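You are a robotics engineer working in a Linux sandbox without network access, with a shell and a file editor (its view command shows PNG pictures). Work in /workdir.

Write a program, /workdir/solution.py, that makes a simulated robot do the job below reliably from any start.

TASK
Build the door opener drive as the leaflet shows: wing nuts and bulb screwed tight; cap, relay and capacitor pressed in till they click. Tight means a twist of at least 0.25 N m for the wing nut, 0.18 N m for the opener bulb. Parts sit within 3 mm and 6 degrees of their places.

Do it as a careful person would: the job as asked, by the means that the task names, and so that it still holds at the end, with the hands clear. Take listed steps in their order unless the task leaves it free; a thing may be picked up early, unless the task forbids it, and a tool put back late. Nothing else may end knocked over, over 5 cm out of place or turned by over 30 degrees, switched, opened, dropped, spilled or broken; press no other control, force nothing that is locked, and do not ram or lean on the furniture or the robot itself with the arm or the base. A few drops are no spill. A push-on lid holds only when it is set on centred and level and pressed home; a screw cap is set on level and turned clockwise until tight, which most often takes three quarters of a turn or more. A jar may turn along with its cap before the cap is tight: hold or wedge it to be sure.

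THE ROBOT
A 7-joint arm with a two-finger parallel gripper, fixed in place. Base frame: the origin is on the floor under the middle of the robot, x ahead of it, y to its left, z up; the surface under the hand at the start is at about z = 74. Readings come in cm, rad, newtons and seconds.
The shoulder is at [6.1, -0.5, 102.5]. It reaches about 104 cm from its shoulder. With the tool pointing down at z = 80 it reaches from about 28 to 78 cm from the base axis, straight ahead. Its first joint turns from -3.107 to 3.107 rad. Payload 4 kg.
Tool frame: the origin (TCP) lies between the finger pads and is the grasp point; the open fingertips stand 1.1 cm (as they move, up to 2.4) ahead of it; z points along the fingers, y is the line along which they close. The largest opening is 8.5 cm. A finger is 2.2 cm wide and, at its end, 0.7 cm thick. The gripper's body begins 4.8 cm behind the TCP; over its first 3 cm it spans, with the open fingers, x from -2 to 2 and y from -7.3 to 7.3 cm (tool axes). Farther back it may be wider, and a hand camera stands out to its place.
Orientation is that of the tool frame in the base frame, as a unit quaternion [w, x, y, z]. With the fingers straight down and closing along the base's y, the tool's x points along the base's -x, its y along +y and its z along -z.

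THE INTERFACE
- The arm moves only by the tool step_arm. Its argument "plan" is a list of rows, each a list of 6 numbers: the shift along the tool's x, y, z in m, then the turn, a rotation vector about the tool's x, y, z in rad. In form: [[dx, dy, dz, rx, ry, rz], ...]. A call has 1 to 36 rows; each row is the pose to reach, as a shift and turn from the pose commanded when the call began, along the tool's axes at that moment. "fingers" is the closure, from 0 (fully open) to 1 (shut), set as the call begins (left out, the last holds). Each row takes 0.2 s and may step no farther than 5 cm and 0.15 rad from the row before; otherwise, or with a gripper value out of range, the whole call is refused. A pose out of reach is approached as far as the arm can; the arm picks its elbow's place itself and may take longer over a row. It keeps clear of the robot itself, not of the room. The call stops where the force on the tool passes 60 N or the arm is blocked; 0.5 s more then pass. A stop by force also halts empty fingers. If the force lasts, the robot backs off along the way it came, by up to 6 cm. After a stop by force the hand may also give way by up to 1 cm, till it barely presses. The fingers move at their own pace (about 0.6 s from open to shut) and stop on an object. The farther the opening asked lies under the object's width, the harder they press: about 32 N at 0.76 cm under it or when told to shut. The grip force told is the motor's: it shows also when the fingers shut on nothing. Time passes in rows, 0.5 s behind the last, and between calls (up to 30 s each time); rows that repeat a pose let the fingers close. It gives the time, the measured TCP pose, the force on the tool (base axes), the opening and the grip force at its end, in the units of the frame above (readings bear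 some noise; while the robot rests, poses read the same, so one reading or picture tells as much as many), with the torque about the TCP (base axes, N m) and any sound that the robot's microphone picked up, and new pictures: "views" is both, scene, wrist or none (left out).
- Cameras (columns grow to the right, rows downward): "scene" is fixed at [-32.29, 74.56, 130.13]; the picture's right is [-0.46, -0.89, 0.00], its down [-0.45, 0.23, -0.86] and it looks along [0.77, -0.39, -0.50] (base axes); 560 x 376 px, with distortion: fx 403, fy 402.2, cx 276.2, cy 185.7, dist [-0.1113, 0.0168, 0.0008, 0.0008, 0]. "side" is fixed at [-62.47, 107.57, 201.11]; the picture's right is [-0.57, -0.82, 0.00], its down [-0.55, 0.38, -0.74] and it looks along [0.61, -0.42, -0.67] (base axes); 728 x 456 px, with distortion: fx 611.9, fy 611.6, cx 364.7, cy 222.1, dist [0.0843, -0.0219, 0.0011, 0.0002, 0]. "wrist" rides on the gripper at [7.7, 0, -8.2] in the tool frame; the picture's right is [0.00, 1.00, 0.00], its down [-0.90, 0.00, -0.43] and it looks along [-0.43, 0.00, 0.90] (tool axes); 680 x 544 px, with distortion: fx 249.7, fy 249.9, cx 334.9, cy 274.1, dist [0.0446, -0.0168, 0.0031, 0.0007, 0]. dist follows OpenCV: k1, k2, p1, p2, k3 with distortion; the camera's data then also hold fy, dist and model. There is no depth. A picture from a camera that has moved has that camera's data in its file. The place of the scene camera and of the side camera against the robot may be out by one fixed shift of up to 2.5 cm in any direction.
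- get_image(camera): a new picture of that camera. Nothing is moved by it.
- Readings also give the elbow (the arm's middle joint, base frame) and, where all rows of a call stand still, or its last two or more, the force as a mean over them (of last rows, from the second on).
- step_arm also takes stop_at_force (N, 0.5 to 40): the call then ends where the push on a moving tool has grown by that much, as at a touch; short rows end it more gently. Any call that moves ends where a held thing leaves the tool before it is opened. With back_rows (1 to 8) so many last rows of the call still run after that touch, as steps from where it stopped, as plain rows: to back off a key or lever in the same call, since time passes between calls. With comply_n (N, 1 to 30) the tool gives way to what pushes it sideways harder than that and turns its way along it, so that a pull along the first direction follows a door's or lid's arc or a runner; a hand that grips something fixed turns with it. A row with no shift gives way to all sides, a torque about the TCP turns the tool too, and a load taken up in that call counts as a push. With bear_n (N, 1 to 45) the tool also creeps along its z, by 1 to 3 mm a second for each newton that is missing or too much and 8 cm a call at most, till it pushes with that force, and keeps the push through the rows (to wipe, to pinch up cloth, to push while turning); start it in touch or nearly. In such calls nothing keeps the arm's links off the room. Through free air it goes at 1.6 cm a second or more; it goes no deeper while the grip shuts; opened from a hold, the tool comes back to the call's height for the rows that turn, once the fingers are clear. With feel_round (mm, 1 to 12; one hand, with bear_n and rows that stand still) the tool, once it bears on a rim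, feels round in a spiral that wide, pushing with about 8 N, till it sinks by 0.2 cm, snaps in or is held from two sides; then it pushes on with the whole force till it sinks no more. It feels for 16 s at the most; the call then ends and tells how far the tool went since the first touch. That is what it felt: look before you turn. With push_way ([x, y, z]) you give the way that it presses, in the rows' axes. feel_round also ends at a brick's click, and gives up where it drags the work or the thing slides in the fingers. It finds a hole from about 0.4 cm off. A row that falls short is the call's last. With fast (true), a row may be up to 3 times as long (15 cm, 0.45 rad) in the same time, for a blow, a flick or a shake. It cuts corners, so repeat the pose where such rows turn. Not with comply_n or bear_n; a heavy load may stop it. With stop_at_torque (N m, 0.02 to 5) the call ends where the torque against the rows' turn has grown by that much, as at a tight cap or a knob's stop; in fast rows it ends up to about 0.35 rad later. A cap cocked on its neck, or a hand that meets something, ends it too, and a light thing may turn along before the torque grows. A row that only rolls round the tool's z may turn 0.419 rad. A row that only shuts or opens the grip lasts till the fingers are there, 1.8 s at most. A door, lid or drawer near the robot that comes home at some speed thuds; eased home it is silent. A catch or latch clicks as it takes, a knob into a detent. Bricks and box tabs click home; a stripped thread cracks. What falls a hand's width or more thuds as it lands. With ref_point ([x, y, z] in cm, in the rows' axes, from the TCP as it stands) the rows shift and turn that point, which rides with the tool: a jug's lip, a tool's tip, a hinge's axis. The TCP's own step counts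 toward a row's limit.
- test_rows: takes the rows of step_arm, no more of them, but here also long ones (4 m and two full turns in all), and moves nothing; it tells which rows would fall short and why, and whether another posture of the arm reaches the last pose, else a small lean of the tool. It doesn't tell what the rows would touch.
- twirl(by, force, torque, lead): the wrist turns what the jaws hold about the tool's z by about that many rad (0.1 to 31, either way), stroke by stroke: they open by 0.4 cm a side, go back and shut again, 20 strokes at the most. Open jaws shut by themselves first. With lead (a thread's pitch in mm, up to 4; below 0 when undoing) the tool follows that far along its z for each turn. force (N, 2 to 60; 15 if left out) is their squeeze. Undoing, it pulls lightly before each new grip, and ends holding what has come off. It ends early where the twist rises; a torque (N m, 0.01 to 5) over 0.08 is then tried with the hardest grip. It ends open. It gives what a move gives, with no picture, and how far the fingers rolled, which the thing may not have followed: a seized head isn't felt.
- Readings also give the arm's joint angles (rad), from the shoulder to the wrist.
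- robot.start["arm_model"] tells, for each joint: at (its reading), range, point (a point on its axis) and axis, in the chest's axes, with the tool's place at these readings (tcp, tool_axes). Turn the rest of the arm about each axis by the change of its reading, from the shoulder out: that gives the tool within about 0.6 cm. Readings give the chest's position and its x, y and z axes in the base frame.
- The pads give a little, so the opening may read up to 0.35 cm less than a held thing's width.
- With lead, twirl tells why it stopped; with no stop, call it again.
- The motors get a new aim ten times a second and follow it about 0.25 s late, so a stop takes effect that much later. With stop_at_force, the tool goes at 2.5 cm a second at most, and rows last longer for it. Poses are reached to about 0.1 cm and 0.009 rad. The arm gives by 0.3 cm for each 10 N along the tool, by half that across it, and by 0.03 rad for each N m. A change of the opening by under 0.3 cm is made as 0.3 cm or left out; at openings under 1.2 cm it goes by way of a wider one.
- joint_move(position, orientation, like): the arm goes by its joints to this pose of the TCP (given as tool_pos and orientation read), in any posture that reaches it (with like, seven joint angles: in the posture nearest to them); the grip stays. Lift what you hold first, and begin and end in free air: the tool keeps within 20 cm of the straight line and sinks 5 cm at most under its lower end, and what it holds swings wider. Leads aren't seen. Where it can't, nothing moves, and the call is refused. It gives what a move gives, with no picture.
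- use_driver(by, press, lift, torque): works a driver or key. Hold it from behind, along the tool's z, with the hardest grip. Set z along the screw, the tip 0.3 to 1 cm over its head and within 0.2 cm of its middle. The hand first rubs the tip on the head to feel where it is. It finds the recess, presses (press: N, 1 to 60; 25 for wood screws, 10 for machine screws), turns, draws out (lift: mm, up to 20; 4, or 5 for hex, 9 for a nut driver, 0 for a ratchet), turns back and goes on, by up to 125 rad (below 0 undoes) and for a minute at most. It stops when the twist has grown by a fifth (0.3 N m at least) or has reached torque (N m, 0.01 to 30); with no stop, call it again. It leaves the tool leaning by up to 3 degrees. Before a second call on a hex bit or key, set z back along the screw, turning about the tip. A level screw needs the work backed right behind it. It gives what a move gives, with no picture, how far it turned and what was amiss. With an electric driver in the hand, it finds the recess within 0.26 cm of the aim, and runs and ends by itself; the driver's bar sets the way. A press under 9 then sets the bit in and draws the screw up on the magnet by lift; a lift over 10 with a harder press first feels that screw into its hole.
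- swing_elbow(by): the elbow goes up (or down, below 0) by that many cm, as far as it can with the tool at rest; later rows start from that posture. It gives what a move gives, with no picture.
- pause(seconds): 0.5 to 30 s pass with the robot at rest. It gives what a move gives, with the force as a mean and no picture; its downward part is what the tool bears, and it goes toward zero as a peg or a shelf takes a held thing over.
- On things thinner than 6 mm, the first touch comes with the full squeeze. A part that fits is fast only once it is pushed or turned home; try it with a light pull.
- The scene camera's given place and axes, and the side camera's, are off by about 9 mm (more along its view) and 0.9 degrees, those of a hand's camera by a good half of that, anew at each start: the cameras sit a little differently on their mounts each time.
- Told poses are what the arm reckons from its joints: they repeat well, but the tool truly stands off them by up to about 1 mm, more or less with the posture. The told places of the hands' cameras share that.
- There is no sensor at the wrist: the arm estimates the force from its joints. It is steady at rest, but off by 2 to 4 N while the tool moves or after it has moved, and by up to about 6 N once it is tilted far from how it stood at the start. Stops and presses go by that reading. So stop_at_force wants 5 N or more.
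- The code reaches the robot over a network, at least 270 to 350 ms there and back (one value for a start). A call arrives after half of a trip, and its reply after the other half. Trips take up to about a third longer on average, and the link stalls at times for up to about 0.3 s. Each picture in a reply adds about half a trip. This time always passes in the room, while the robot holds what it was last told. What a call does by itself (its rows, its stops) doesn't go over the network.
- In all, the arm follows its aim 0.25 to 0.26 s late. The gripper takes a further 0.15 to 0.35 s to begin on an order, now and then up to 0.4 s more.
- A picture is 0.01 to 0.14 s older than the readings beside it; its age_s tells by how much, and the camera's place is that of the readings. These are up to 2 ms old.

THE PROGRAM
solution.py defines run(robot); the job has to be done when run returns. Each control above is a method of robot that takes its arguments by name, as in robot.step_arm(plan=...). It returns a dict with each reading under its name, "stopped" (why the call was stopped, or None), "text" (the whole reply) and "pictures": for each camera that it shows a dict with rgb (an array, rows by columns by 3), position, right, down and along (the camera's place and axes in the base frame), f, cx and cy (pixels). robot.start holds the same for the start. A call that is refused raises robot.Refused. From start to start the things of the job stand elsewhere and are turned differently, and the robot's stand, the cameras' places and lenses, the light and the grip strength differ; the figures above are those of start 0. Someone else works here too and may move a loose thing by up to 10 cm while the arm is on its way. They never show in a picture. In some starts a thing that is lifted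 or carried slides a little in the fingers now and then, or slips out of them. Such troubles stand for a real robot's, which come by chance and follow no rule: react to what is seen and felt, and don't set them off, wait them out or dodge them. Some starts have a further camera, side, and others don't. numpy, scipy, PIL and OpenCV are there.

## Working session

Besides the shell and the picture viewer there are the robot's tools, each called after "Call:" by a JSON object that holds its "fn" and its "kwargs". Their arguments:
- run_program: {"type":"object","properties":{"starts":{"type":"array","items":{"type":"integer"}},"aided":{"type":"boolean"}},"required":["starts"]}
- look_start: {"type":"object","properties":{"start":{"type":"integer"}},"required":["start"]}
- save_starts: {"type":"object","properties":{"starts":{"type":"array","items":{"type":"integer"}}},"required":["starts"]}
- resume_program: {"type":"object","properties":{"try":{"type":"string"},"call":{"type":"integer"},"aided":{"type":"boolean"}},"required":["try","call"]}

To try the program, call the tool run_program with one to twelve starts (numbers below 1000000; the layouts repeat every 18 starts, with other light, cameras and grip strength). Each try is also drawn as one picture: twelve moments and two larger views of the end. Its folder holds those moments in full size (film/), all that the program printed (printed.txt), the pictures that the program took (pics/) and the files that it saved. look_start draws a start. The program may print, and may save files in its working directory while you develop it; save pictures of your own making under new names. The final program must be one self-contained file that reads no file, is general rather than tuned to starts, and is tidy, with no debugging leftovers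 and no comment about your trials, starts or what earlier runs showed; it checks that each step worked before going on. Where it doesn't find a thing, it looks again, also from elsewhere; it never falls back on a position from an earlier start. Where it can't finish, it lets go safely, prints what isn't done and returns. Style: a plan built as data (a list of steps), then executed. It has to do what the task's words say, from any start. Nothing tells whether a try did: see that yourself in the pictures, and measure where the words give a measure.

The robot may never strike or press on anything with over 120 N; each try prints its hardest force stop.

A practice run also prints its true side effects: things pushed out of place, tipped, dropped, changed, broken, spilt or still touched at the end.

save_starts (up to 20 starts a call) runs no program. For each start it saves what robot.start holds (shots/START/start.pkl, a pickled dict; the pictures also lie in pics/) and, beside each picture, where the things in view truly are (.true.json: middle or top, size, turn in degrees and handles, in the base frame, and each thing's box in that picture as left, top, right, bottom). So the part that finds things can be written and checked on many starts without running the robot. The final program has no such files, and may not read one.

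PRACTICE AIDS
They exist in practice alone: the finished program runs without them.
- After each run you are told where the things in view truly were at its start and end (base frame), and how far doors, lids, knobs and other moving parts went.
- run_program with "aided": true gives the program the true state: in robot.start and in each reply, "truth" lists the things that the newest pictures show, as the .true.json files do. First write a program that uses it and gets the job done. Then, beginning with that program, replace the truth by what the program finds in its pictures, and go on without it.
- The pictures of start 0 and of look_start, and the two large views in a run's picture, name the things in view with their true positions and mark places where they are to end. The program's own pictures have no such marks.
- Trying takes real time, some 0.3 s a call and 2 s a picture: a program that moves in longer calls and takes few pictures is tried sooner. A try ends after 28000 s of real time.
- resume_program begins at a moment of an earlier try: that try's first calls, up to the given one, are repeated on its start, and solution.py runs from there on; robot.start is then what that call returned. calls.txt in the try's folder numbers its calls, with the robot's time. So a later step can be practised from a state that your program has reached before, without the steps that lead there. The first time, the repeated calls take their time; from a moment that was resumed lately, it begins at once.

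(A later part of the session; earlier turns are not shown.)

```bash
cd /workdir; cat src/a_geometry.py src/b_hand.py src/c_shape.py
```

```text
"""Builds the door opener drive in the order of its leaflet.

The wrist camera is calibrated on the chassis, and every thing is found by matching a model of its
shape and colours to the pictures. PLAN, at the end of the file, lists the steps; each one is
carried out, checked by sight and by feel, and tried again where the check fails.

Lengths are in cm, angles in rad, and poses are 4 x 4 matrices in the robot's base frame.
"""
import itertools
import re
from contextlib import suppress
from dataclasses import dataclass, replace
from functools import cache
from math import cos, pi, radians, sin
from operator import itemgetter

import cv2
import numpy as np
from numpy.linalg import inv, norm
from scipy.spatial import cKDTree
from scipy.spatial.transform import Rotation

TABLE_HEIGHT = 74.0
UP = np.array([0.0, 0.0, 1.0])
first = itemgetter(0)


class Setback(Exception):
    """A move or a check did not work out; the step may be tried again."""


# ---------------------------------------------------------------------------------------- geometry

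def unit(vectors):
    return vectors / np.maximum(norm(vectors, axis=-1, keepdims=True), 1e-12)


def wrap(angle, period=2 * pi):
    return (angle + period / 2) % period - period / 2


def pose(at=(0, 0, 0), turn=(0, 0, 0)):
    """The pose with the given origin and rotation vector."""
    result = np.eye(4)
    result[:3, :3] = cv2.Rodrigues(np.array(turn, float))[0]
    result[:3, 3] = at
    return result


def shift(x=0.0, y=0.0, z=0.0):
    return pose((x, y, z))


def about_x(angle):
    return pose(turn=(angle, 0, 0))


def about_y(angle):
    return pose(turn=(0, angle, 0))


def about_z(angle):
    return pose(turn=(0, 0, angle))


def frame(at, z_axis, y_hint):
    """The pose at a point whose z is given and whose y lies as near to the hint as it can."""
    z_axis = unit(np.array(z_axis, float))
    x_axis = unit(np.cross(y_hint, z_axis))
    result = np.eye(4)
    result[:3] = np.column_stack([x_axis, np.cross(z_axis, x_axis), z_axis, at])
    return result


def moved(place, points):
    return np.asarray(points, float) @ place[:3, :3].T + place[:3, 3]


def turn_of(place):
    return Rotation.from_matrix(place[:3, :3]).as_rotvec()


def yaw_of(place):
    return np.arctan2(place[1, 0], place[0, 0])


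def tilt_of(place):
    return np.arccos(np.clip(place[2, 2], -1, 1))


def heading(angle):
    return np.array([cos(angle), sin(angle), 0.0])


def distance(one, other):
    return norm(one[:3, 3] - other[:3, 3])


def spun_like(place, other, folds=0):
    """The pose spun about its z, freely or by whole folds of a turn, to come nearest to the other."""
    change = inv(place) @ other
    angle = np.arctan2(change[1, 0] - change[0, 1], change[0, 0] + change[1, 1])
    return place @ about_z(angle - wrap(angle, 2 * pi / folds) if folds else angle)


def circle(count):
    return np.arange(count) * 2 * pi / count


# ------------------------------------------------------------------------- the arm's and hand's build

SHOULDER = np.array([6.0, 0.0, 102.5])
UPPER_ARM, FOREARM, HAND_LENGTH = 42.08, 31.43, 30.95
LOWEST_JOINTS = np.array([-2.6, -2.15, -3.0, 0.3, -3.0, -2.0, -3.0])
HIGHEST_JOINTS = np.array([1.7, 2.15, 3.0, 2.48, 3.0, 2.0, 3.0])
SWIVELS = np.array([0.0, -0.4, 0.4, -0.8, 0.8, -1.2, 1.2])
FULL_OPENING = 8.5


def spins(axis, angles):
    """Rotation matrices about the y (1) or z (2) axis, one for each angle."""
    one, other = (axis + 1) % 3, (axis + 2) % 3
    result = np.zeros((len(angles), 3, 3))
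    result[:, axis, axis] = 1
    result[:, one, one] = result[:, other, other] = np.cos(angles)
    result[:, other, one] = np.sin(angles)
    result[:, one, other] = -np.sin(angles)
    return result


def tool_poses(joints):
    """The tool's pose for each row of joint angles."""
    q = np.atleast_2d(joints).T
    upper = spins(2, q[0]) @ spins(1, q[1])
    fore = upper @ spins(2, -q[2]) @ spins(1, q[3])
    hand = fore @ spins(2, -q[4]) @ spins(1, q[5]) @ spins(2, pi - q[6])
    result = np.tile(np.eye(4), (len(hand), 1, 1))
    result[:, :3, :3] = hand
    result[:, :3, 3] = (SHOULDER + UPPER_ARM * upper[:, :, 2] + FOREARM * fore[:, :, 2]
                        + HAND_LENGTH * hand[:, :, 2])
    return result


def wrist_of(tool):
    return tool[:3, 3] - HAND_LENGTH * tool[:3, 2] - SHOULDER


def postures(tool, swivels=SWIVELS):
    """The sets of joint angles that reach a pose: several elbow swivels, both wrist flips."""
    wrist = wrist_of(tool)
    bend = (wrist @ wrist - UPPER_ARM ** 2 - FOREARM ** 2) / (2 * UPPER_ARM * FOREARM)
    if abs(bend) > 1:
        return np.zeros((0, 7))
    q3 = np.array(swivels, float)
    q4 = np.full_like(q3, np.arccos(bend))
    ahead, aside = FOREARM * np.sin(q4) * np.cos(q3), -FOREARM * np.sin(q4) * np.sin(q3)
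    along = UPPER_ARM + FOREARM * bend
    span = np.hypot(ahead, along)
    dip = np.arccos(np.clip(wrist[2] / span, -1, 1))
    q2 = dip - np.arctan2(ahead, along)
    q1 = np.arctan2(wrist[1], wrist[0]) - np.arctan2(aside, span * np.sin(dip))
    fore = spins(2, q1) @ spins(1, q2) @ spins(2, -q3) @ spins(1, q4)
    rest = fore.transpose(0, 2, 1) @ tool[:3, :3]
    q5 = -np.arctan2(rest[:, 1, 2], rest[:, 0, 2])
    q6 = np.arccos(np.clip(rest[:, 2, 2], -1, 1))
    q7 = pi - np.arctan2(rest[:, 2, 1], -rest[:, 2, 0])
    found = wrap(np.vstack([np.column_stack([q1, q2, q3, q4, q5, q6, q7]),
                            np.column_stack([q1, q2, q3, q4, q5 + pi, -q6, q7 + pi])]))
    return found[((found > LOWEST_JOINTS) & (found < HIGHEST_JOINTS)).all(axis=1)]


def strain(joints):
    """How awkward each posture is: elbow swung out, wrist flipped or straight, joints near their ends."""
    q = np.atleast_2d(joints)
    spare = np.minimum(q - LOWEST_JOINTS, HIGHEST_JOINTS - q)
    return (0.8 * abs(q[:, 2]) + 0.3 * abs(q[:, 4]) + 4 * np.maximum(0.3 - spare, 0).sum(axis=1)
            + 3 * np.maximum(0.35 - abs(q[:, 5]), 0))


def within_reach(tool, reach=70.5):
    """The pose, drawn in level toward the shoulder if the arm would not reach it."""
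    wrist = wrist_of(tool)
    allowed = np.sqrt(max(reach ** 2 - wrist[2] ** 2, 0))
    return shift(*-unit(wrist[:2]) * max(norm(wrist[:2]) - allowed, 0)) @ tool


def fingertip(opening):
    """How far the fingertips stand ahead of the TCP."""
    return np.sqrt(5.6 ** 2 - (opening / 2 - 0.6) ** 2) - 3.147


def hand_boxes(opening):
    """Boxes (low corner, high corner) round the hand in the tool frame; the first six are fingers."""
    tip, half = fingertip(opening), opening / 2
    boxes = []
    for wide, thick, back, front in ((1.1, 0.75, 2.0, 0.0), (1.1, 1.45, 4.0, 2.0), (1.6, 3.1, 5.9, 4.0)):
        boxes.append([(-wide, half, tip - back), (wide, half + thick, tip - front)])
        boxes.append([(-wide, -half - thick, tip - back), (wide, -half, tip - front)])
    links = max(6.4, half + 3.1)
    boxes += [[(-2.0, 1.0, -4.8), (2.0, links, tip - 5.9)], [(-2.0, -links, -4.8), (2.0, -1.0, tip - 5.9)],
              [(-2.0, -links, -9.5), (2.0, links, -4.8)],
              [(-5.4, -3.3, -35.0), (5.4, 3.3, -8.0)], [(-3.3, -5.4, -35.0), (3.3, 5.4, -8.0)],
              [(5.0, -2.5, -12.0), (10.2, 2.5, -6.6)], [(0.0, -4.7, -21.0), (8.5, 4.7, -14.0)]]
    return np.array(boxes)


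def corners(boxes):
    picks = np.array(list(itertools.product((0, 1), repeat=3)))
    return boxes[:, picks, np.arange(3)]


def box_gaps(boxes, points):
    """For each box, its distance from the nearest point; below zero where a point is inside."""
    if not len(points):
        return np.full(len(boxes), np.inf)
    beyond = abs(points.T[None] - boxes.mean(axis=1)[:, :, None]) - np.diff(boxes, axis=1)[:, 0, :, None] / 2
    outside = np.sqrt((np.maximum(beyond, 0) ** 2).sum(axis=1))
    return (outside + np.minimum(beyond.max(axis=1), 0)).min(axis=1)


# ------------------------------------------------------------------------------------------ shapes

# The look of each material when it faces up, against the table's: brightness, warmth (red over blue)
# and greenness on a log scale, and the spread of each.
COLOURS = {
    "table": (0.0, -0.06, 0.01, 0.27, 0.17, 0.04),
    "wood": (0.25, 0.1, 0.075, 0.27, 0.13, 0.03),
    "bronze": (0.15, 0.58, 0.18, 0.35, 0.22, 0.06),
    "steel": (0.45, -0.45, 0.0, 0.45, 0.16, 0.05),
    "grey": (0.1, -0.55, 0.0, 0.35, 0.15, 0.05),
    "white": (0.8, -0.4, 0.02, 0.3, 0.13, 0.05),
    "paper": (0.65, -0.37, 0.01, 0.45, 0.13, 0.05),
    "black": (-0.42, -0.38, -0.02, 0.35, 0.2, 0.06),
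    "hole": (-0.7, 0.0, 0.0, 0.6, 0.6, 0.12),
    "red": (0.0, 0.56, -0.38, 0.35, 0.3, 0.12),
    "yellow": (0.35, 0.7, 0.38, 0.35, 0.3, 0.1),
    "green": (-0.05, -0.75, 0.42, 0.35, 0.25, 0.14),
    "blue": (0.1, -1.28, -0.12, 0.35, 0.27, 0.08),
}
SHADE = 0.7  # how much darker a face looks when it stands upright

# How much brighter than the table the uncoloured materials look when they face up.
TONES = {"white": 1.2, "steel": 0.7, "grey": 0.5, "black": -0.6, "hole": -0.61}


@dataclass
class Loft:
    """A skin over a stack of rings, with one material for each band between two rings."""
    rings: np.ndarray
    materials: list
    crisp: bool = True  # whether its edges are exact enough to be looked for in pictures

    def at(self, place):
        return replace(self, rings=moved(place, self.rings))


def lathe(materials, profile, sides=24, crisp=True):
    """A turned body. The profile lists (radius, height); a radius may be given for each side."""
    angles = circle(sides)
    rings = [np.column_stack([radius * np.cos(angles), radius * np.sin(angles), np.full(sides, z)])
             for radius, z in profile]
    names = materials.split()
    return Loft(np.array(rings), names * (len(rings) - 1) if len(names) == 1 else names, crisp)


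def hexagon(across, sides=24):
    """Radii that make a lathe's ring a hexagon with a flat toward y."""
    return across / 2 / np.cos(wrap(circle(sides) - pi / 2, pi / 3))


def prism(material, outline, low, high, crisp=True):
    """An upright prism over a counter-clockwise outline."""
    outline = np.array(outline, float)
    middle = np.tile(outline.mean(axis=0), (len(outline), 1))
    rings = [np.column_stack([ring, np.full(len(ring), z)])
             for ring, z in ((middle, low), (outline, low), (outline, high), (middle, high))]
    return Loft(np.array(rings), [material] * 3, crisp)


def block(material, x, y, z, crisp=True):
    """A box over the given ranges of x, y and z."""
    return prism(material, [(x[0], y[0]), (x[1], y[0]), (x[1], y[1]), (x[0], y[1])], *z, crisp)


def rounded(length, width, radius, steps=4):
    """The outline of a rectangle with round corners."""
    return [(sx * (length / 2 - radius) + radius * cos(angle), sy * (width / 2 - radius) + radius * sin(angle))
            for quarter, (sx, sy) in enumerate(((1, 1), (-1, 1), (-1, -1), (1, -1)))
            for angle in (quarter + np.linspace(0, 1, steps)) * pi / 2]


def wall(material, outline_at, profile):
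    """A wall round a floor plan; the profile lists (inset, height)."""
    rings = [[(x, y, z) for x, y in outline_at(inset)] for inset, z in profile]
    return Loft(np.array(rings), [material] * (len(rings) - 1))


def patch(materials, outline, x, y, z):
    """A label or a hole's mouth on a top face; the materials are the face's and the patch's."""
    rings = [[(x + size * u, y + size * v, z + 0.01) for u, v in outline] for size in (1.02, 1, 0)]
    return Loft(np.array(rings), materials.split())


def disc(radius):
    return [(radius * cos(angle), radius * sin(angle)) for angle in circle(20)]


class Shape:
    """A thing's surface, sampled into points on its faces and on its edges."""

    def __init__(self, *lofts, spacing=0.35):
        faces, edges, triangles = [], [], []
        for loft in lofts:
            rings, names = loft.rings, np.array(loft.materials)
            after = np.roll(rings, -1, axis=1)
            quads = np.stack([rings[:-1], after[:-1], after[1:], rings[1:]], axis=2)
            normals = unit(np.cross(quads[:, :, 2] - quads[:, :, 0], quads[:, :, 3] - quads[:, :, 1]))
            triangles += [quads[:, :, picks].reshape(-1, 3, 3) for picks in ([0, 1, 2], [0, 2, 3])]
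            for band, side in np.ndindex(quads.shape[:2]):
                points, area = self.spread(quads[band, side], spacing)
                faces += [(point, normals[band, side], share, names[band]) for point, share in zip(points, area)]
            if loft.crisp:
                edges += self.edges_of(rings, normals, names, spacing)
        self.points, self.normals, self.areas, materials = map(np.array, zip(*faces))
        self.colours = np.array([COLOURS[name] for name in materials], np.float32)
        self.edges = [np.array(column) for column in zip(*edges)]
        if edges:
            self.edges[3] = np.vectorize(TONES.get, otypes=[float])(self.edges[3], np.nan)
        triangles = np.vstack(triangles)
        self.triangles = triangles[norm(np.cross(*(triangles[:, 1:] - triangles[:, :1]).swapaxes(0, 1)), axis=1) > 1e-9]
        self.vertices = np.unique(self.triangles.reshape(-1, 3).round(3), axis=0)
        self.box = np.array([[self.vertices.min(axis=0), self.vertices.max(axis=0)]])
        self.middle = self.box[0].mean(axis=0)
        self.radius = norm(self.vertices - self.middle, axis=1).max()
        cloud = np.vstack([self.vertices, *self.edges[:1], self.points])
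        self.cloud = cloud[np.unique((cloud / spacing).round(), axis=0, return_index=True)[1]]

    @staticmethod
    def spread(quad, spacing):
        """Points spread evenly over a face, and the area that each stands for."""
        a, b, c, d = quad
        counts = [int(max(norm(p), norm(q)) / spacing / 1.3) + 1 for p, q in ((b - a, c - d), (d - a, c - b))]
        u, v = (grid.reshape(-1, 1) for grid in np.meshgrid(*((np.arange(n) + 0.5) / n for n in counts)))
        area = norm(np.cross((b - a) * (1 - v) + (c - d) * v, (d - a) * (1 - u) + (c - b) * u), axis=1)
        return (a + (b - a) * u) * (1 - v) + (d + (c - d) * u) * v, area / len(u)

    @staticmethod
    def edges_of(rings, normals, names, spacing):
        """Points on edges: place, run, the normals and materials to the left and right, and if it is a crease."""
        found = []
        for band, side in np.ndindex(normals.shape[:2]):
            neighbours = [(rings[band + 1, side], (band, side - 1), (band, side))]
            if band:
                neighbours.append((rings[band, (side + 1) % rings.shape[1]], (band, side), (band - 1, side)))
            for end, left, right in neighbours:
                run, flatness = end - rings[band, side], normals[left] @ normals[right]
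                border = names[left[0]] != names[right[0]]
                if norm(run) > 0.03 and (border or flatness < 0.9999):
                    count = int(norm(run) / spacing) + 1
                    found += [(end - run * (k + 0.5) / count, run / count, (normals[left], normals[right]),
                               (names[left[0]], names[right[0]]), border or flatness < 0.7) for k in range(count)]
        return found

    def hides(self, eye, points):
        """Which points lie behind this shape as seen from the eye (all in the shape's frame)."""
        rays, centre = points - eye, self.middle - eye
        hidden = norm(np.cross(unit(rays), centre), axis=1) < self.radius
        if hidden.any():
            a, b, c = (self.triangles - eye).swapaxes(0, 1)
            sides = np.stack([np.cross(b, c), np.cross(c, a), np.cross(a, b)])
            volume = (sides[0] * a).sum(axis=1)
            facing = volume < -1e-9
            near = rays[hidden].astype(np.float32)
            u, v, w = (sides[:, facing] / volume[facing, None]).astype(np.float32) @ near.T
            hidden[hidden] = ((u > 0) & (v > 0) & (w > 0) & (u + v + w > 1 + 0.08 / norm(near, axis=1))).any(axis=0)
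        return hidden


BOSS, STUDS = (-1.5, -1.8), ((-7.3, -1.8), (4.3, -1.8))
LAMP_SOCKET, CAPACITOR_CLIP, RELAY_SOCKET, GUIDES = (11.8, 4.5), (11.4, -5.2), (-12.2, -5.8), (0.0, 7.0)
ALONG_X = about_y(pi / 2)
WING = prism("steel", [(0.67, 0.4), (1.16, 0.4), (1.87, 1.17), (1.83, 1.93), (1.2, 1.93), (0.67, 1.03)],
             -0.19, 0.19).at(about_x(pi / 2))
TIP = lathe("steel", [(0.42, 10.6), (0.42, 11.78), (0.32, 11.9), (0, 11.9)], 12)
BORE = [(0, -0.01), (hexagon(1.16), -0.01), (0.75, -0.01)]
TEETH = [(radius * cos(tooth + side), radius * sin(tooth + side)) for tooth in circle(9)
         for radius, side in ((1.42, -0.24), (2.05, -0.03), (2.05, 0.03), (1.42, 0.24))]

SHAPES = {
    "chassis": Shape(
        wall("grey", lambda inset: rounded(33.0 - 2 * inset, 19.0 - 2 * inset, 0.83 - inset),
             [(0, 0), (0, 1.54), (0.28, 1.54), (0.28, 0.4)]),
        lathe("grey", [(1.67, 0.4), (1.67, 1.95), (1.03, 1.95), (1.03, 0.4)]).at(shift(*BOSS)),
        lathe("white white hole", [(1.9, 0.4), (1.9, 3.3), (1.33, 3.3), (1.33, 0.4)]).at(shift(*LAMP_SOCKET)),
        lathe("black", [(2.04, 0.4), (2.04, 2.4), (0, 2.4)]).at(shift(*CAPACITOR_CLIP)),
        block("black", (-1.72, 1.72), (-1.72, 1.72), (0.4, 1.6)).at(shift(*RELAY_SOCKET)),
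        *(lathe("steel", [(0.64, 0.4), (0.64, 7.8), (0.37, 7.8), (0.37, 9.3), (0, 9.3)], 12).at(shift(*stud))
          for stud in STUDS),
        *(block("black", (x - 0.47, x + 0.47), (6.42, 7.58), (0.4, 4.1)) for x in (-4.5, 4.5)),
        *(patch("grey white", rounded(3.03, 0.96, 0, 1), x, y, 0.4) for x, y in ((11.8, 1.7), (11.4, -2.2), (-12.2, -3.1))),
        patch("black white", rounded(2.03, 4.63, 0, 1), -12.37, 2.25, 7.1),
        block("grey", (2.44, 2.98), (1.35, 3.3), (0.4, 4.85)),
        block("black", (-14.0, -10.8), (-0.9, 5.4), (0.4, 7.1), crisp=False),
        lathe("hole", [(0, -16.0), (2.45, -16.0), (2.45, -8.8), (0, -8.8)], 12, False).at(shift(0, 2.25, 4.0) @ ALONG_X),
        lathe("hole", [(0.4, -8.8), (0.4, -4.3), (0.95, -4.3), (0.95, 1.3), (0.4, 1.3), (0.4, 2.4)], 8,
              False).at(shift(0, 2.25, 4.0) @ ALONG_X), spacing=0.6),
    "jig": Shape(block("wood", (-5.05, 9.45), (-2.2, 2.2), (0, 0.6)), block("wood", (-9.45, -5.05), (-2.2, 2.2), (0, 2.5)),
                 patch("wood hole", disc(1.35), -7.25, 0, 2.5),
                 *(block("wood", (x - 0.5, x + 0.5), (-0.6, 0.6), (0.6, 3.6)) for x in (-1.05, 7.95)), spacing=0.55),
    "stand": Shape(block("wood", (-2.5, 2.5), (-2.5, 2.5), (0, 4.5)), patch("wood hole", disc(0.75), 0, 0, 4.5),
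                   spacing=0.55),
    "rest": Shape(*(block("wood", (x - 0.5, x + 0.5), (-2.6, 2.6), (0, 0.9)) for x in (-3.4, 3.4)),
                  block("wood", (-2.9, 2.9), (-0.5, 0.5), (0, 0.4)), spacing=0.55),
    "floor": Shape(block("grey", (-16.2, 16.2), (-9.2, 9.2), (0, 0.4), crisp=False), spacing=0.7),
    "table": Shape(block("table", (-70, 70), (0, 75), (-0.05, 0)), spacing=3),
    "leaflet": Shape(block("paper", (-21.3, 21.3), (0, 31.6), (-0.1, 0)).at(about_x(radians(57))),
                     prism("paper", [(0, 0), (0, 19.5), (-26.2, 17.3)], -21.5, 21.5, False).at(ALONG_X), spacing=1.2),
    "bearing": Shape(lathe("bronze bronze bronze bronze bronze hole", [
        (0.7, 0), (0.98, 0), (0.98, 1.22), (1.37, 1.22), (1.37, 2.05), (0.7, 2.05), (0.7, 0)])),
    "shaft": Shape(lathe("steel", [(0, 0), (hexagon(1.1, 12), 0), (hexagon(1.1, 12), 10.6), (0, 10.6)], 12), TIP),
    "shoulder": Shape(lathe("steel", [(hexagon(1.1, 12), 10.55), (hexagon(1.1, 12), 10.6), (0, 10.6)], 12),
                      replace(TIP, crisp=False), spacing=0.1),
    "gear": Shape(lathe("white", [(0.6, 0), (3.1, 0), (3.1, 1.95), (1.2, 1.95)], crisp=False),
                  lathe("white white hole", [(1.28, 1.95), (1.28, 3.13), (hexagon(1.16), 3.13), (hexagon(1.16), 0)]),
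                  lathe("hole white", BORE), spacing=0.4),
    "spacer": Shape(lathe("black black black hole", [(0.7, 0), (1.1, 0), (1.1, 1.14), (0.7, 1.14), (0.7, 0)])),
    "bridge": Shape(prism("steel", rounded(14.54, 3.56, 0.78), 0, 0.72),
                    *(patch("steel hole", disc(radius), x, 0, 0.72) for radius, x in ((1.04, 0), (0.45, -5.8), (0.45, 5.8))),
                    spacing=0.5),
    "nut": Shape(lathe("steel steel steel hole", [(0.42, 0), (0.85, 0), (0.89, 0.87), (0.42, 0.87), (0.42, 0)], 16),
                 WING, WING.at(about_z(pi)), spacing=0.28),
    "sprocket": Shape(prism("black", TEETH, 0, 0.45), lathe("hole black", BORE),
                      lathe("black black hole", [(1.19, 0.45), (1.19, 1.57), (hexagon(1.18), 1.57), (hexagon(1.18), 0.45)])),
    "cap": Shape(lathe("hole red red red red", [(0.45, 1.1), (0.45, 0), (0.88, 0), (0.88, 1.38), (0.72, 1.55), (0, 1.55)]), spacing=0.3),
    "board": Shape(block("green", (-4.49, 4.49), (-0.08, 0.08), (0, 5.78)),
                   block("white", (-2.99, 2.99), (-0.53, 0.53), (5.6, 6.97)),
                   block("black", (-3.6, -1.4), (-1.35, -0.08), (1.2, 3.3)),
                   block("black", (-0.4, 2.1), (-0.3, -0.08), (3.5, 4.6), crisp=False),
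                   block("red", (1.4, 3.3), (-0.98, -0.08), (0.9, 2.2)), spacing=0.45),
    "bulb": Shape(lathe("grey " * 3 + "white " * 8, [
        (0, 0), (0.75, 0), (1.28, 0.2), (1.3, 2.4), (1.5, 3.33), (2.09, 4.93), (2.24, 5.63), (2.3, 6.33),
        (2.15, 7.03), (1.72, 7.73), (0.9, 8.27), (0, 8.4)]), spacing=0.45),
    "capacitor": Shape(lathe("steel steel yellow steel white black", [
        (0, 0), (1.69, 0), (1.69, 3.0), (1.69, 5.37), (1.69, 6.2), (1.48, 6.2), (0, 6.2)]), spacing=0.4),
    "relay": Shape(block("blue", (-1.38, 1.38), (-1.38, 1.38), (0, 2.95))),
}
```

```bash
cd /workdir; cat src/cc_kinds.py src/d_view.py
```

```text
# ------------------------------------------------------------------------------- the kinds of things

# How far a first guess may be off, as shifts along and turns about x, y and z.
FLAT = (1, 1, 0, 0, 0, 0.2)  # for a thing that stands on the table
SLID = (1, 1, 0, 0, 0, 0.02)  # for one whose turn is known better than its place
LEVEL = (1, 1, 0.5, 0.01, 0.01, 0.2)  # for one that stands on something else
LOOSE = (1, 1, 0.5, 0.15, 0.15, 0.2)  # for one that may lean on something
UNSURE = (1, 1, 1, 0.02, 0.02, 0.2)  # for one that is seen before the camera is calibrated
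STANDING = (0.15, 0.15, 0.05, 0.02, 0.02, 0)  # for one that stands in a hole, about its foot
SEATED = (0.05, 0.05, 0.1, 0.02, 0.02, 0.1)  # for one that has been set in
IN_HAND = (0.15, 0.03, 0.1, 0.01, 0.03, 0.02)  # for one in the fingers, in the tool's axes
BALL_IN_HAND = (0.15, 0.03, 0.1, 0.04, 0.04, 0.04)  # for one that the fingers do not set straight


def tipped(*degrees):
    """For each tilt about a thing's x, the direction in the thing that then points up."""
    return tuple((0.0, sin(radians(tilt)), cos(radians(tilt))) for tilt in degrees)


@dataclass(frozen=True)
class Grip:
    """A place on a thing's z axis where the pads may hold it."""
    width: float
    height: float
    depth: float  # how far the fingertips should pass that place
    sides: int = 24  # the number of directions in which the jaws may close there
    turned: tuple = (0, 0, 0)  # takes the thing's y to the first of them
    slide: float = 0.7  # how far the pads' middles may be off the place


@dataclass
class Kind:
    """How a kind of thing is found and held."""
    material: str  # the colour that gives it away
    size: float  # of a blob of that colour
    height: float  # of that blob
    rests: tuple  # the directions in it that may point up, the usual one first
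    grips: tuple = ()  # those to fit it with
    other_grips: tuple = ()  # those that only serve to move it about
    folds: int = 0  # how many ways it fits in a turn about its z; 0 if it is round
    yaws: int = 24  # how many ways of facing are tried in a full turn
    spread: tuple = FLAT
    least: float = 0.5  # the least merit of a match that is believed
    rights: tuple = (0, 17)  # tilts, in degrees, from which it falls back onto its foot

    def facings(self, up):
        """The turns about the vertical that look different."""
        if abs(up[2]) < 0.999:
            return circle(self.yaws)
        return circle(self.yaws)[:self.yaws // self.folds if self.folds else 1]


ACROSS, ENDWISE = (0, 0, pi / 2), (pi / 2, 0, 0)

KINDS = {
    "jig": Kind("wood", 7, 0.8, tipped(0), folds=1, yaws=48),
    "stand": Kind("wood", 5, 4.5, tipped(0), folds=4),
    "shaft": Kind("steel", 3, 1.0, tipped(90), (Grip(1.14, 9.6, 1.1, 6), Grip(1.25, 8.0, 0.35, 6, ACROSS)),
                  (Grip(1.25, 6.0, 0.25, 36),), folds=6, yaws=48, rights=()),
    "bridge": Kind("steel", 5, 1.3, tipped(0), (Grip(3.56, 0.4, 0.75, 2),), folds=2, yaws=48, spread=LEVEL, least=0.6),
    "board": Kind("green", 7, 1.5, ((-0.088, 0.992, -0.092), *tipped(-84, 65, 0)), (Grip(6.05, 6.55, 0.4, 2, ACROSS, 1.05),),
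                  (Grip(6.97, 3.485, 0.4, 2, ENDWISE),), folds=1, spread=LOOSE, least=0.62, rights=()),
    "gear": Kind("white", 6, 2.0, tipped(0, 90, 180), (Grip(2.58, 2.75, 0.55),), (Grip(6.3, 1.0, 0.7),), folds=6, yaws=36),
    "bulb": Kind("white", 4.5, 2.6, tipped(80), (Grip(4.5, 6.1, 1.1),), (Grip(4.5, 6.1, 1.1, 2, (0.4, 0, 0)),), rights=()),
    "capacitor": Kind("yellow", 3, 2.6, tipped(90, 0, 180), (Grip(3.4, 4.5, 1.1),), (Grip(6.2, 3.1, 0.9, 2, ENDWISE),),
                      rights=(0,)),
    "relay": Kind("blue", 3, 2.4, tipped(0, 90), (Grip(2.78, 2.1, 0.8, 4),), (Grip(2.78, 1.5, 0.8, 4),), folds=4),
    "cap": Kind("red", 2, 1.3, tipped(0, 90, 180), (Grip(1.76, 1.0, 0.55),)),
    "bearing": Kind("bronze", 2.7, 1.8, tipped(0, 72, 90, 180), (Grip(2.72, 1.75, 0.36),),
                    (Grip(2.72, 1.6, 0.7), Grip(1.96, 0.5, 0.45))),
    "sprocket": Kind("black", 3.5, 0.8, tipped(0, 128, 180), (Grip(2.4, 1.2, 0.5),), (Grip(4.0, 0.25, 0.5),),
                     folds=3, yaws=36, least=0.44, rights=(0, 17, 34)),
    "spacer": Kind("black", 2.2, 1.0, tipped(0, 90), (Grip(2.2, 0.75, 0.53),), least=0.44, rights=(0, 17, 34)),
    "nut": Kind("steel", 2.2, 1.0, tipped(0, 121, 180), (Grip(0.39, 1.55, 0.45, 2),),
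                (Grip(3.7, 1.5, 0.3, 2, ACROSS), Grip(1.78, 0.45, 0.3, 2)), folds=2, rights=(0, 17, 34)),
}


# ---------------------------------------------------------------------------------------- pictures

@dataclass(eq=False)
class Thing:
    """A shape somewhere in the room."""
    kind: str
    place: np.ndarray
    views: tuple = ()  # those in which it was found
    inspected: bool = False  # whether it has been looked at closely from several sides

    @property
    def shape(self):
        return SHAPES[self.kind]

    @property
    def middle(self):
        return moved(self.place, self.shape.middle)

    def carried(self, move):
        return replace(self, place=move @ self.place)

    def turned(self, angle):
        """The thing turned about the vertical through its middle."""
        return self.carried(shift(*self.middle) @ about_z(angle) @ shift(*-self.middle))


def hand_outline(opening):
    """The hand as its own camera sees it."""
    key = f"hand {opening:.1f}"
    if key not in SHAPES:
        half, tip = opening / 2, fingertip(opening)
        links = [[(-1.6, low, -9.0), (1.6, high, tip - 4.2)] for low, high in ((half, 9.0), (-9.0, -half))]
        boxes = [*hand_boxes(opening)[:6], *np.array(links), np.array([(-3.5, -6, -9.0), (3.5, 6, -6.0)])]
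        SHAPES[key] = Shape(*(block("black", *box.T, crisp=False) for box in boxes), spacing=9)
    return key


class View:
    """One picture, with its camera's pose and what has been worked out from it."""

    def __init__(self, picture, mount=np.eye(4), hand=None):
        self.told = frame(picture["position"], picture["along"], picture["down"])
        self.camera = self.told @ mount
        self.focal = np.array([picture["f"], picture.get("fy", picture["f"])])
        self.centre = np.array([picture["cx"], picture["cy"]])
        self.bend = np.array(picture.get("dist", np.zeros(5)), float)
        self.image = cv2.GaussianBlur(np.asarray(picture["rgb"], np.float32), (0, 0), 0.7)
        self.hand = hand
        red, green, blue = np.moveaxis(np.log(self.image + 8), -1, 0)
        self.colours = np.dstack([(red + green + blue) / 3, red - blue, green - (red + blue) / 2])

    @property
    def eye(self):
        return self.camera[:3, 3]

    def project(self, points):
        """Pixels of points; those far outside the lens's field come out far outside the picture."""
        x, y, z = np.moveaxis((points - self.eye) @ self.camera[:3, :3], -1, 0)
        z = np.maximum(z, 0.45 * np.hypot(x, y) + 1e-6)
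        x, y = x / z, y / z
        k1, k2, p1, p2 = self.bend[:4]
        square = x * x + y * y
        scale = 1 + k1 * square + k2 * square ** 2
        return self.centre + self.focal * np.stack([x * scale + 2 * p1 * x * y + p2 * (square + 2 * x * x),
                                                    y * scale + 2 * p2 * x * y + p1 * (square + 2 * y * y)], -1)

    def sees(self, points, blockers=()):
        """Which points are in the picture and hidden neither by the hand nor by the given things."""
        pixels = self.project(points)
        seen = ((pixels > 4) & (pixels < np.array(self.image.shape[1::-1]) - 5)).all(axis=1)
        for thing in (*([self.hand] if self.hand else []), *blockers):
            if seen.any():
                back = inv(thing.place)
                seen[seen] = ~thing.shape.hides(moved(back, self.eye), moved(back, points[seen]))
        return seen

    @staticmethod
    def sample(image, pixels):
        flat = pixels.reshape(-1, pixels.shape[-2], 2).astype(np.float32)
        values = cv2.remap(image, flat, None, cv2.INTER_LINEAR, borderMode=cv2.BORDER_REPLICATE)
        return values.reshape(pixels.shape[:-1] + image.shape[2:])

    def outline(self, thing, blockers=()):
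        """The thing's visible edge points; for each its length and normal in the picture, and whether
        the picture should get brighter (1) or darker (-1) along that normal."""
        points, runs, normals, tones, crease = thing.shape.edges
        facing = np.einsum("nsk,nk->ns", normals, moved(inv(thing.place), self.eye) - points) > 0
        self.drawn = drawn = np.flatnonzero(facing.any(axis=1) & (crease | ~facing.all(axis=1)))
        self.drawn = drawn = drawn[self.sees(moved(thing.place, points[drawn]), (thing, *blockers))]
        spots = moved(thing.place, points[drawn])
        run = self.project(moved(thing.place, points[drawn] + runs[drawn])) - self.project(spots)
        lit = tones[drawn] + 0.7 * (np.maximum(normals[drawn] @ thing.place[2, :3], 0) - 1)
        rise = np.diff(np.where(facing[drawn], lit, np.where(tones[drawn] == TONES["hole"], -0.6, 0)))[:, 0]
        return spots, norm(run, axis=1), unit(run)[:, ::-1] * (-1, 1), (rise > 0.45) * 1 - (rise < -0.45)

    def surface(self, thing, blockers=(), count=120):
        """Points spread evenly over the thing's picture, the colours to expect there, and its area in pixels."""
        shape = thing.shape
        sight = moved(inv(thing.place), self.eye) - shape.points
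        areas = np.cumsum(np.maximum((shape.normals * sight).sum(axis=1), 0) * shape.areas / norm(sight, axis=1) ** 3)
        picks = np.searchsorted(areas, (np.arange(count) + 0.5) / count * areas[-1])
        picks = picks[self.sees(moved(thing.place, shape.points[picks]), (thing, *blockers))]
        colours = shape.colours[picks]
        colours[:, 0] += SHADE * (np.maximum(shape.normals[picks] @ thing.place[2, :3], 0) - 1)
        return moved(thing.place, shape.points[picks]), colours, areas[-1] * self.focal.prod() * len(picks) / count

    def onto(self, slab):
        """Which pixels look onto the top of a level slab, were nothing in the way."""
        height, width = self.image.shape[:2]
        coarse = np.dstack(np.meshgrid(np.arange(3.5, width, 8), np.arange(3.5, height, 8)))
        rays = cv2.undistortPoints(((coarse - self.centre) / self.focal).reshape(-1, 1, 2), np.eye(3), self.bend)
        camera = inv(slab.place) @ self.camera
        rays = np.column_stack([rays[:, 0], np.ones(len(rays))]) @ camera[:3, :3].T
        spots = camera[:2, 3] + rays[:, :2] * camera[2, 3] / np.maximum(-rays[:, 2:], 1e-3)
        beyond = (abs(spots - slab.shape.middle[:2]) - np.ptp(slab.shape.vertices[:, :2], axis=0) / 2).max(axis=1)
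        return cv2.resize(np.clip(beyond, -4, 4).reshape(coarse.shape[:2]), (width, height)) < -0.2

    def cover(self, things, slab=None):
        """A picture that is 1 but for where the things, the hand or the picture's border are, or the slab is not."""
        free = np.zeros(self.image.shape[:2], np.uint8)
        free[3:-3, 3:-3] = self.onto(slab)[3:-3, 3:-3] if slab else 1
        for thing in (*([self.hand] if self.hand else []), *things):
            for triangle in self.project(moved(thing.place, thing.shape.triangles)).round().astype(np.int32):
                cv2.fillConvexPoly(free, triangle, 0)
        return cv2.erode(free, np.ones((3, 3))).astype(np.float32)

    def edge_offsets(self, pixels, normals, signs, reach):
        """How far along its normal the nearest strong edge lies from each pixel, and how strong it is."""
        steps = np.arange(-round(2 * reach) - 2, round(2 * reach) + 3) / 2
        along = pixels[:, None] + normals[:, None] * steps[:, None]
        aside = normals[:, None, ::-1] * (-1, 1)
        profile = sum(self.sample(self.image, along + aside * k) for k in (-1, 0, 1)) / 3
        change = profile[:, 2:] - profile[:, :-2]
        slope = norm(change, axis=2) * (change.sum(axis=2) * signs[:, None] >= 0)
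        left, middle, right = slope[:, :-2], slope[:, 1:-1], slope[:, 2:]
        peaks = np.where((middle >= left) & (middle > right), middle, 0)
        best = (np.sqrt(peaks) * np.exp(-0.8 * (steps[2:-2] / reach) ** 2)).argmax(axis=1)
        left, middle, right, strength = (values[np.arange(len(best)), best] for values in (left, middle, right, peaks))
        return steps[2:-2][best] + 0.25 * (left - right) / np.minimum(left - 2 * middle + right, -1e-6), strength

    def pull(self, points, normals):
        """How each point's pixel moves along its normal per cm that the point moves."""
        base = self.project(points)
        return np.column_stack([((self.project(points + 0.01 * axis) - base) * normals).sum(axis=1) / 0.01
                                for axis in np.eye(3)])


def edge_equations(view, thing, blockers, reach):
    """Per visible edge point: its place, its pull, the offset of the pictured edge, and a weight."""
    points, lengths, normals, signs = view.outline(thing, blockers)
    if not len(points):
        return points, points, lengths, lengths
    offsets, strength = view.edge_offsets(view.project(points), normals, signs, reach)
    weights = np.minimum(lengths / 5, 1) * strength ** 2 / (strength ** 2 + 8 ** 2)
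    return points, view.pull(points, normals), offsets, weights


def twist_columns(axes, points, pulls):
    """How the offsets change with a small shift and turn along and about the given axes."""
    pulls = pulls @ axes[:3, :3]
    return np.hstack([pulls, np.cross(moved(inv(axes), points), pulls)])


def robust_step(columns, offsets, weights, spread, so_far, reach):
    """The change that best explains the offsets, heedless of outliers, given each unknown's spread."""
    scaled = columns * spread
    prior = np.divide(so_far, spread, out=np.zeros(len(spread)), where=spread > 0)
    step = np.zeros(len(spread))
    for scale in (reach, reach / 2, reach / 3, reach / 4):
        trust = weights / (1 + ((offsets - scaled @ step) / max(scale, 0.4)) ** 2) / max(scale, 0.6) ** 2
        step = np.linalg.solve(scaled.T * trust @ scaled + np.eye(len(step)), scaled.T * trust @ offsets - prior)
    return step * spread


def refine(thing, views, spread, axes=None, blockers=(), reaches=(4, 3, 2, 1.5)):
    """The thing moved so that its edges lie on the pictured ones.

    The spread tells how far it may be expected to shift along and turn about the axes, which are
    the base frame's, through the thing's middle, unless others are given.
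    """
    axes = shift(*thing.middle) if axes is None else axes
    start, total = thing.place, np.zeros(6)
    for reach in reaches:
        points, pulls, offsets, weights = map(np.concatenate, zip(
            *(edge_equations(view, thing, blockers, reach) for view in views)))
        total += robust_step(twist_columns(axes, points, pulls), offsets, weights, np.array(spread, float), total, reach)
        thing = replace(thing, place=axes @ pose(total[:3], total[3:]) @ inv(axes) @ start)
    return thing


def calibrate(chassis, views, reaches=(16, 12, 9, 6, 16, 12, 9, 6, 9, 6, 4, 3, 2, 1.5, 1.5, 1.5)):
    """Fits the chassis's pose and the wrist camera's seat on its mount together; returns both."""
    spread = np.array([3, 3, 0, 0, 0, 0.1, 0.5, 0.5, 0.7, 0.012, 0.012, 0.012])
    start, total = chassis.place, np.zeros(12)
    for reach in reaches:
        rows = []
        for view in views:
            points, pulls, offsets, weights = edge_equations(view, chassis, (), reach)
            rows.append((np.hstack([twist_columns(start, points, pulls), -twist_columns(view.camera, points, pulls)]),
                         offsets, weights))
        total += robust_step(*map(np.concatenate, zip(*rows)), spread, total, reach)
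        chassis, mount = replace(chassis, place=start @ pose(total[:3], total[3:6])), pose(total[6:9], total[9:])
        for view in views:
            view.camera = view.told @ mount
    return chassis, mount
```

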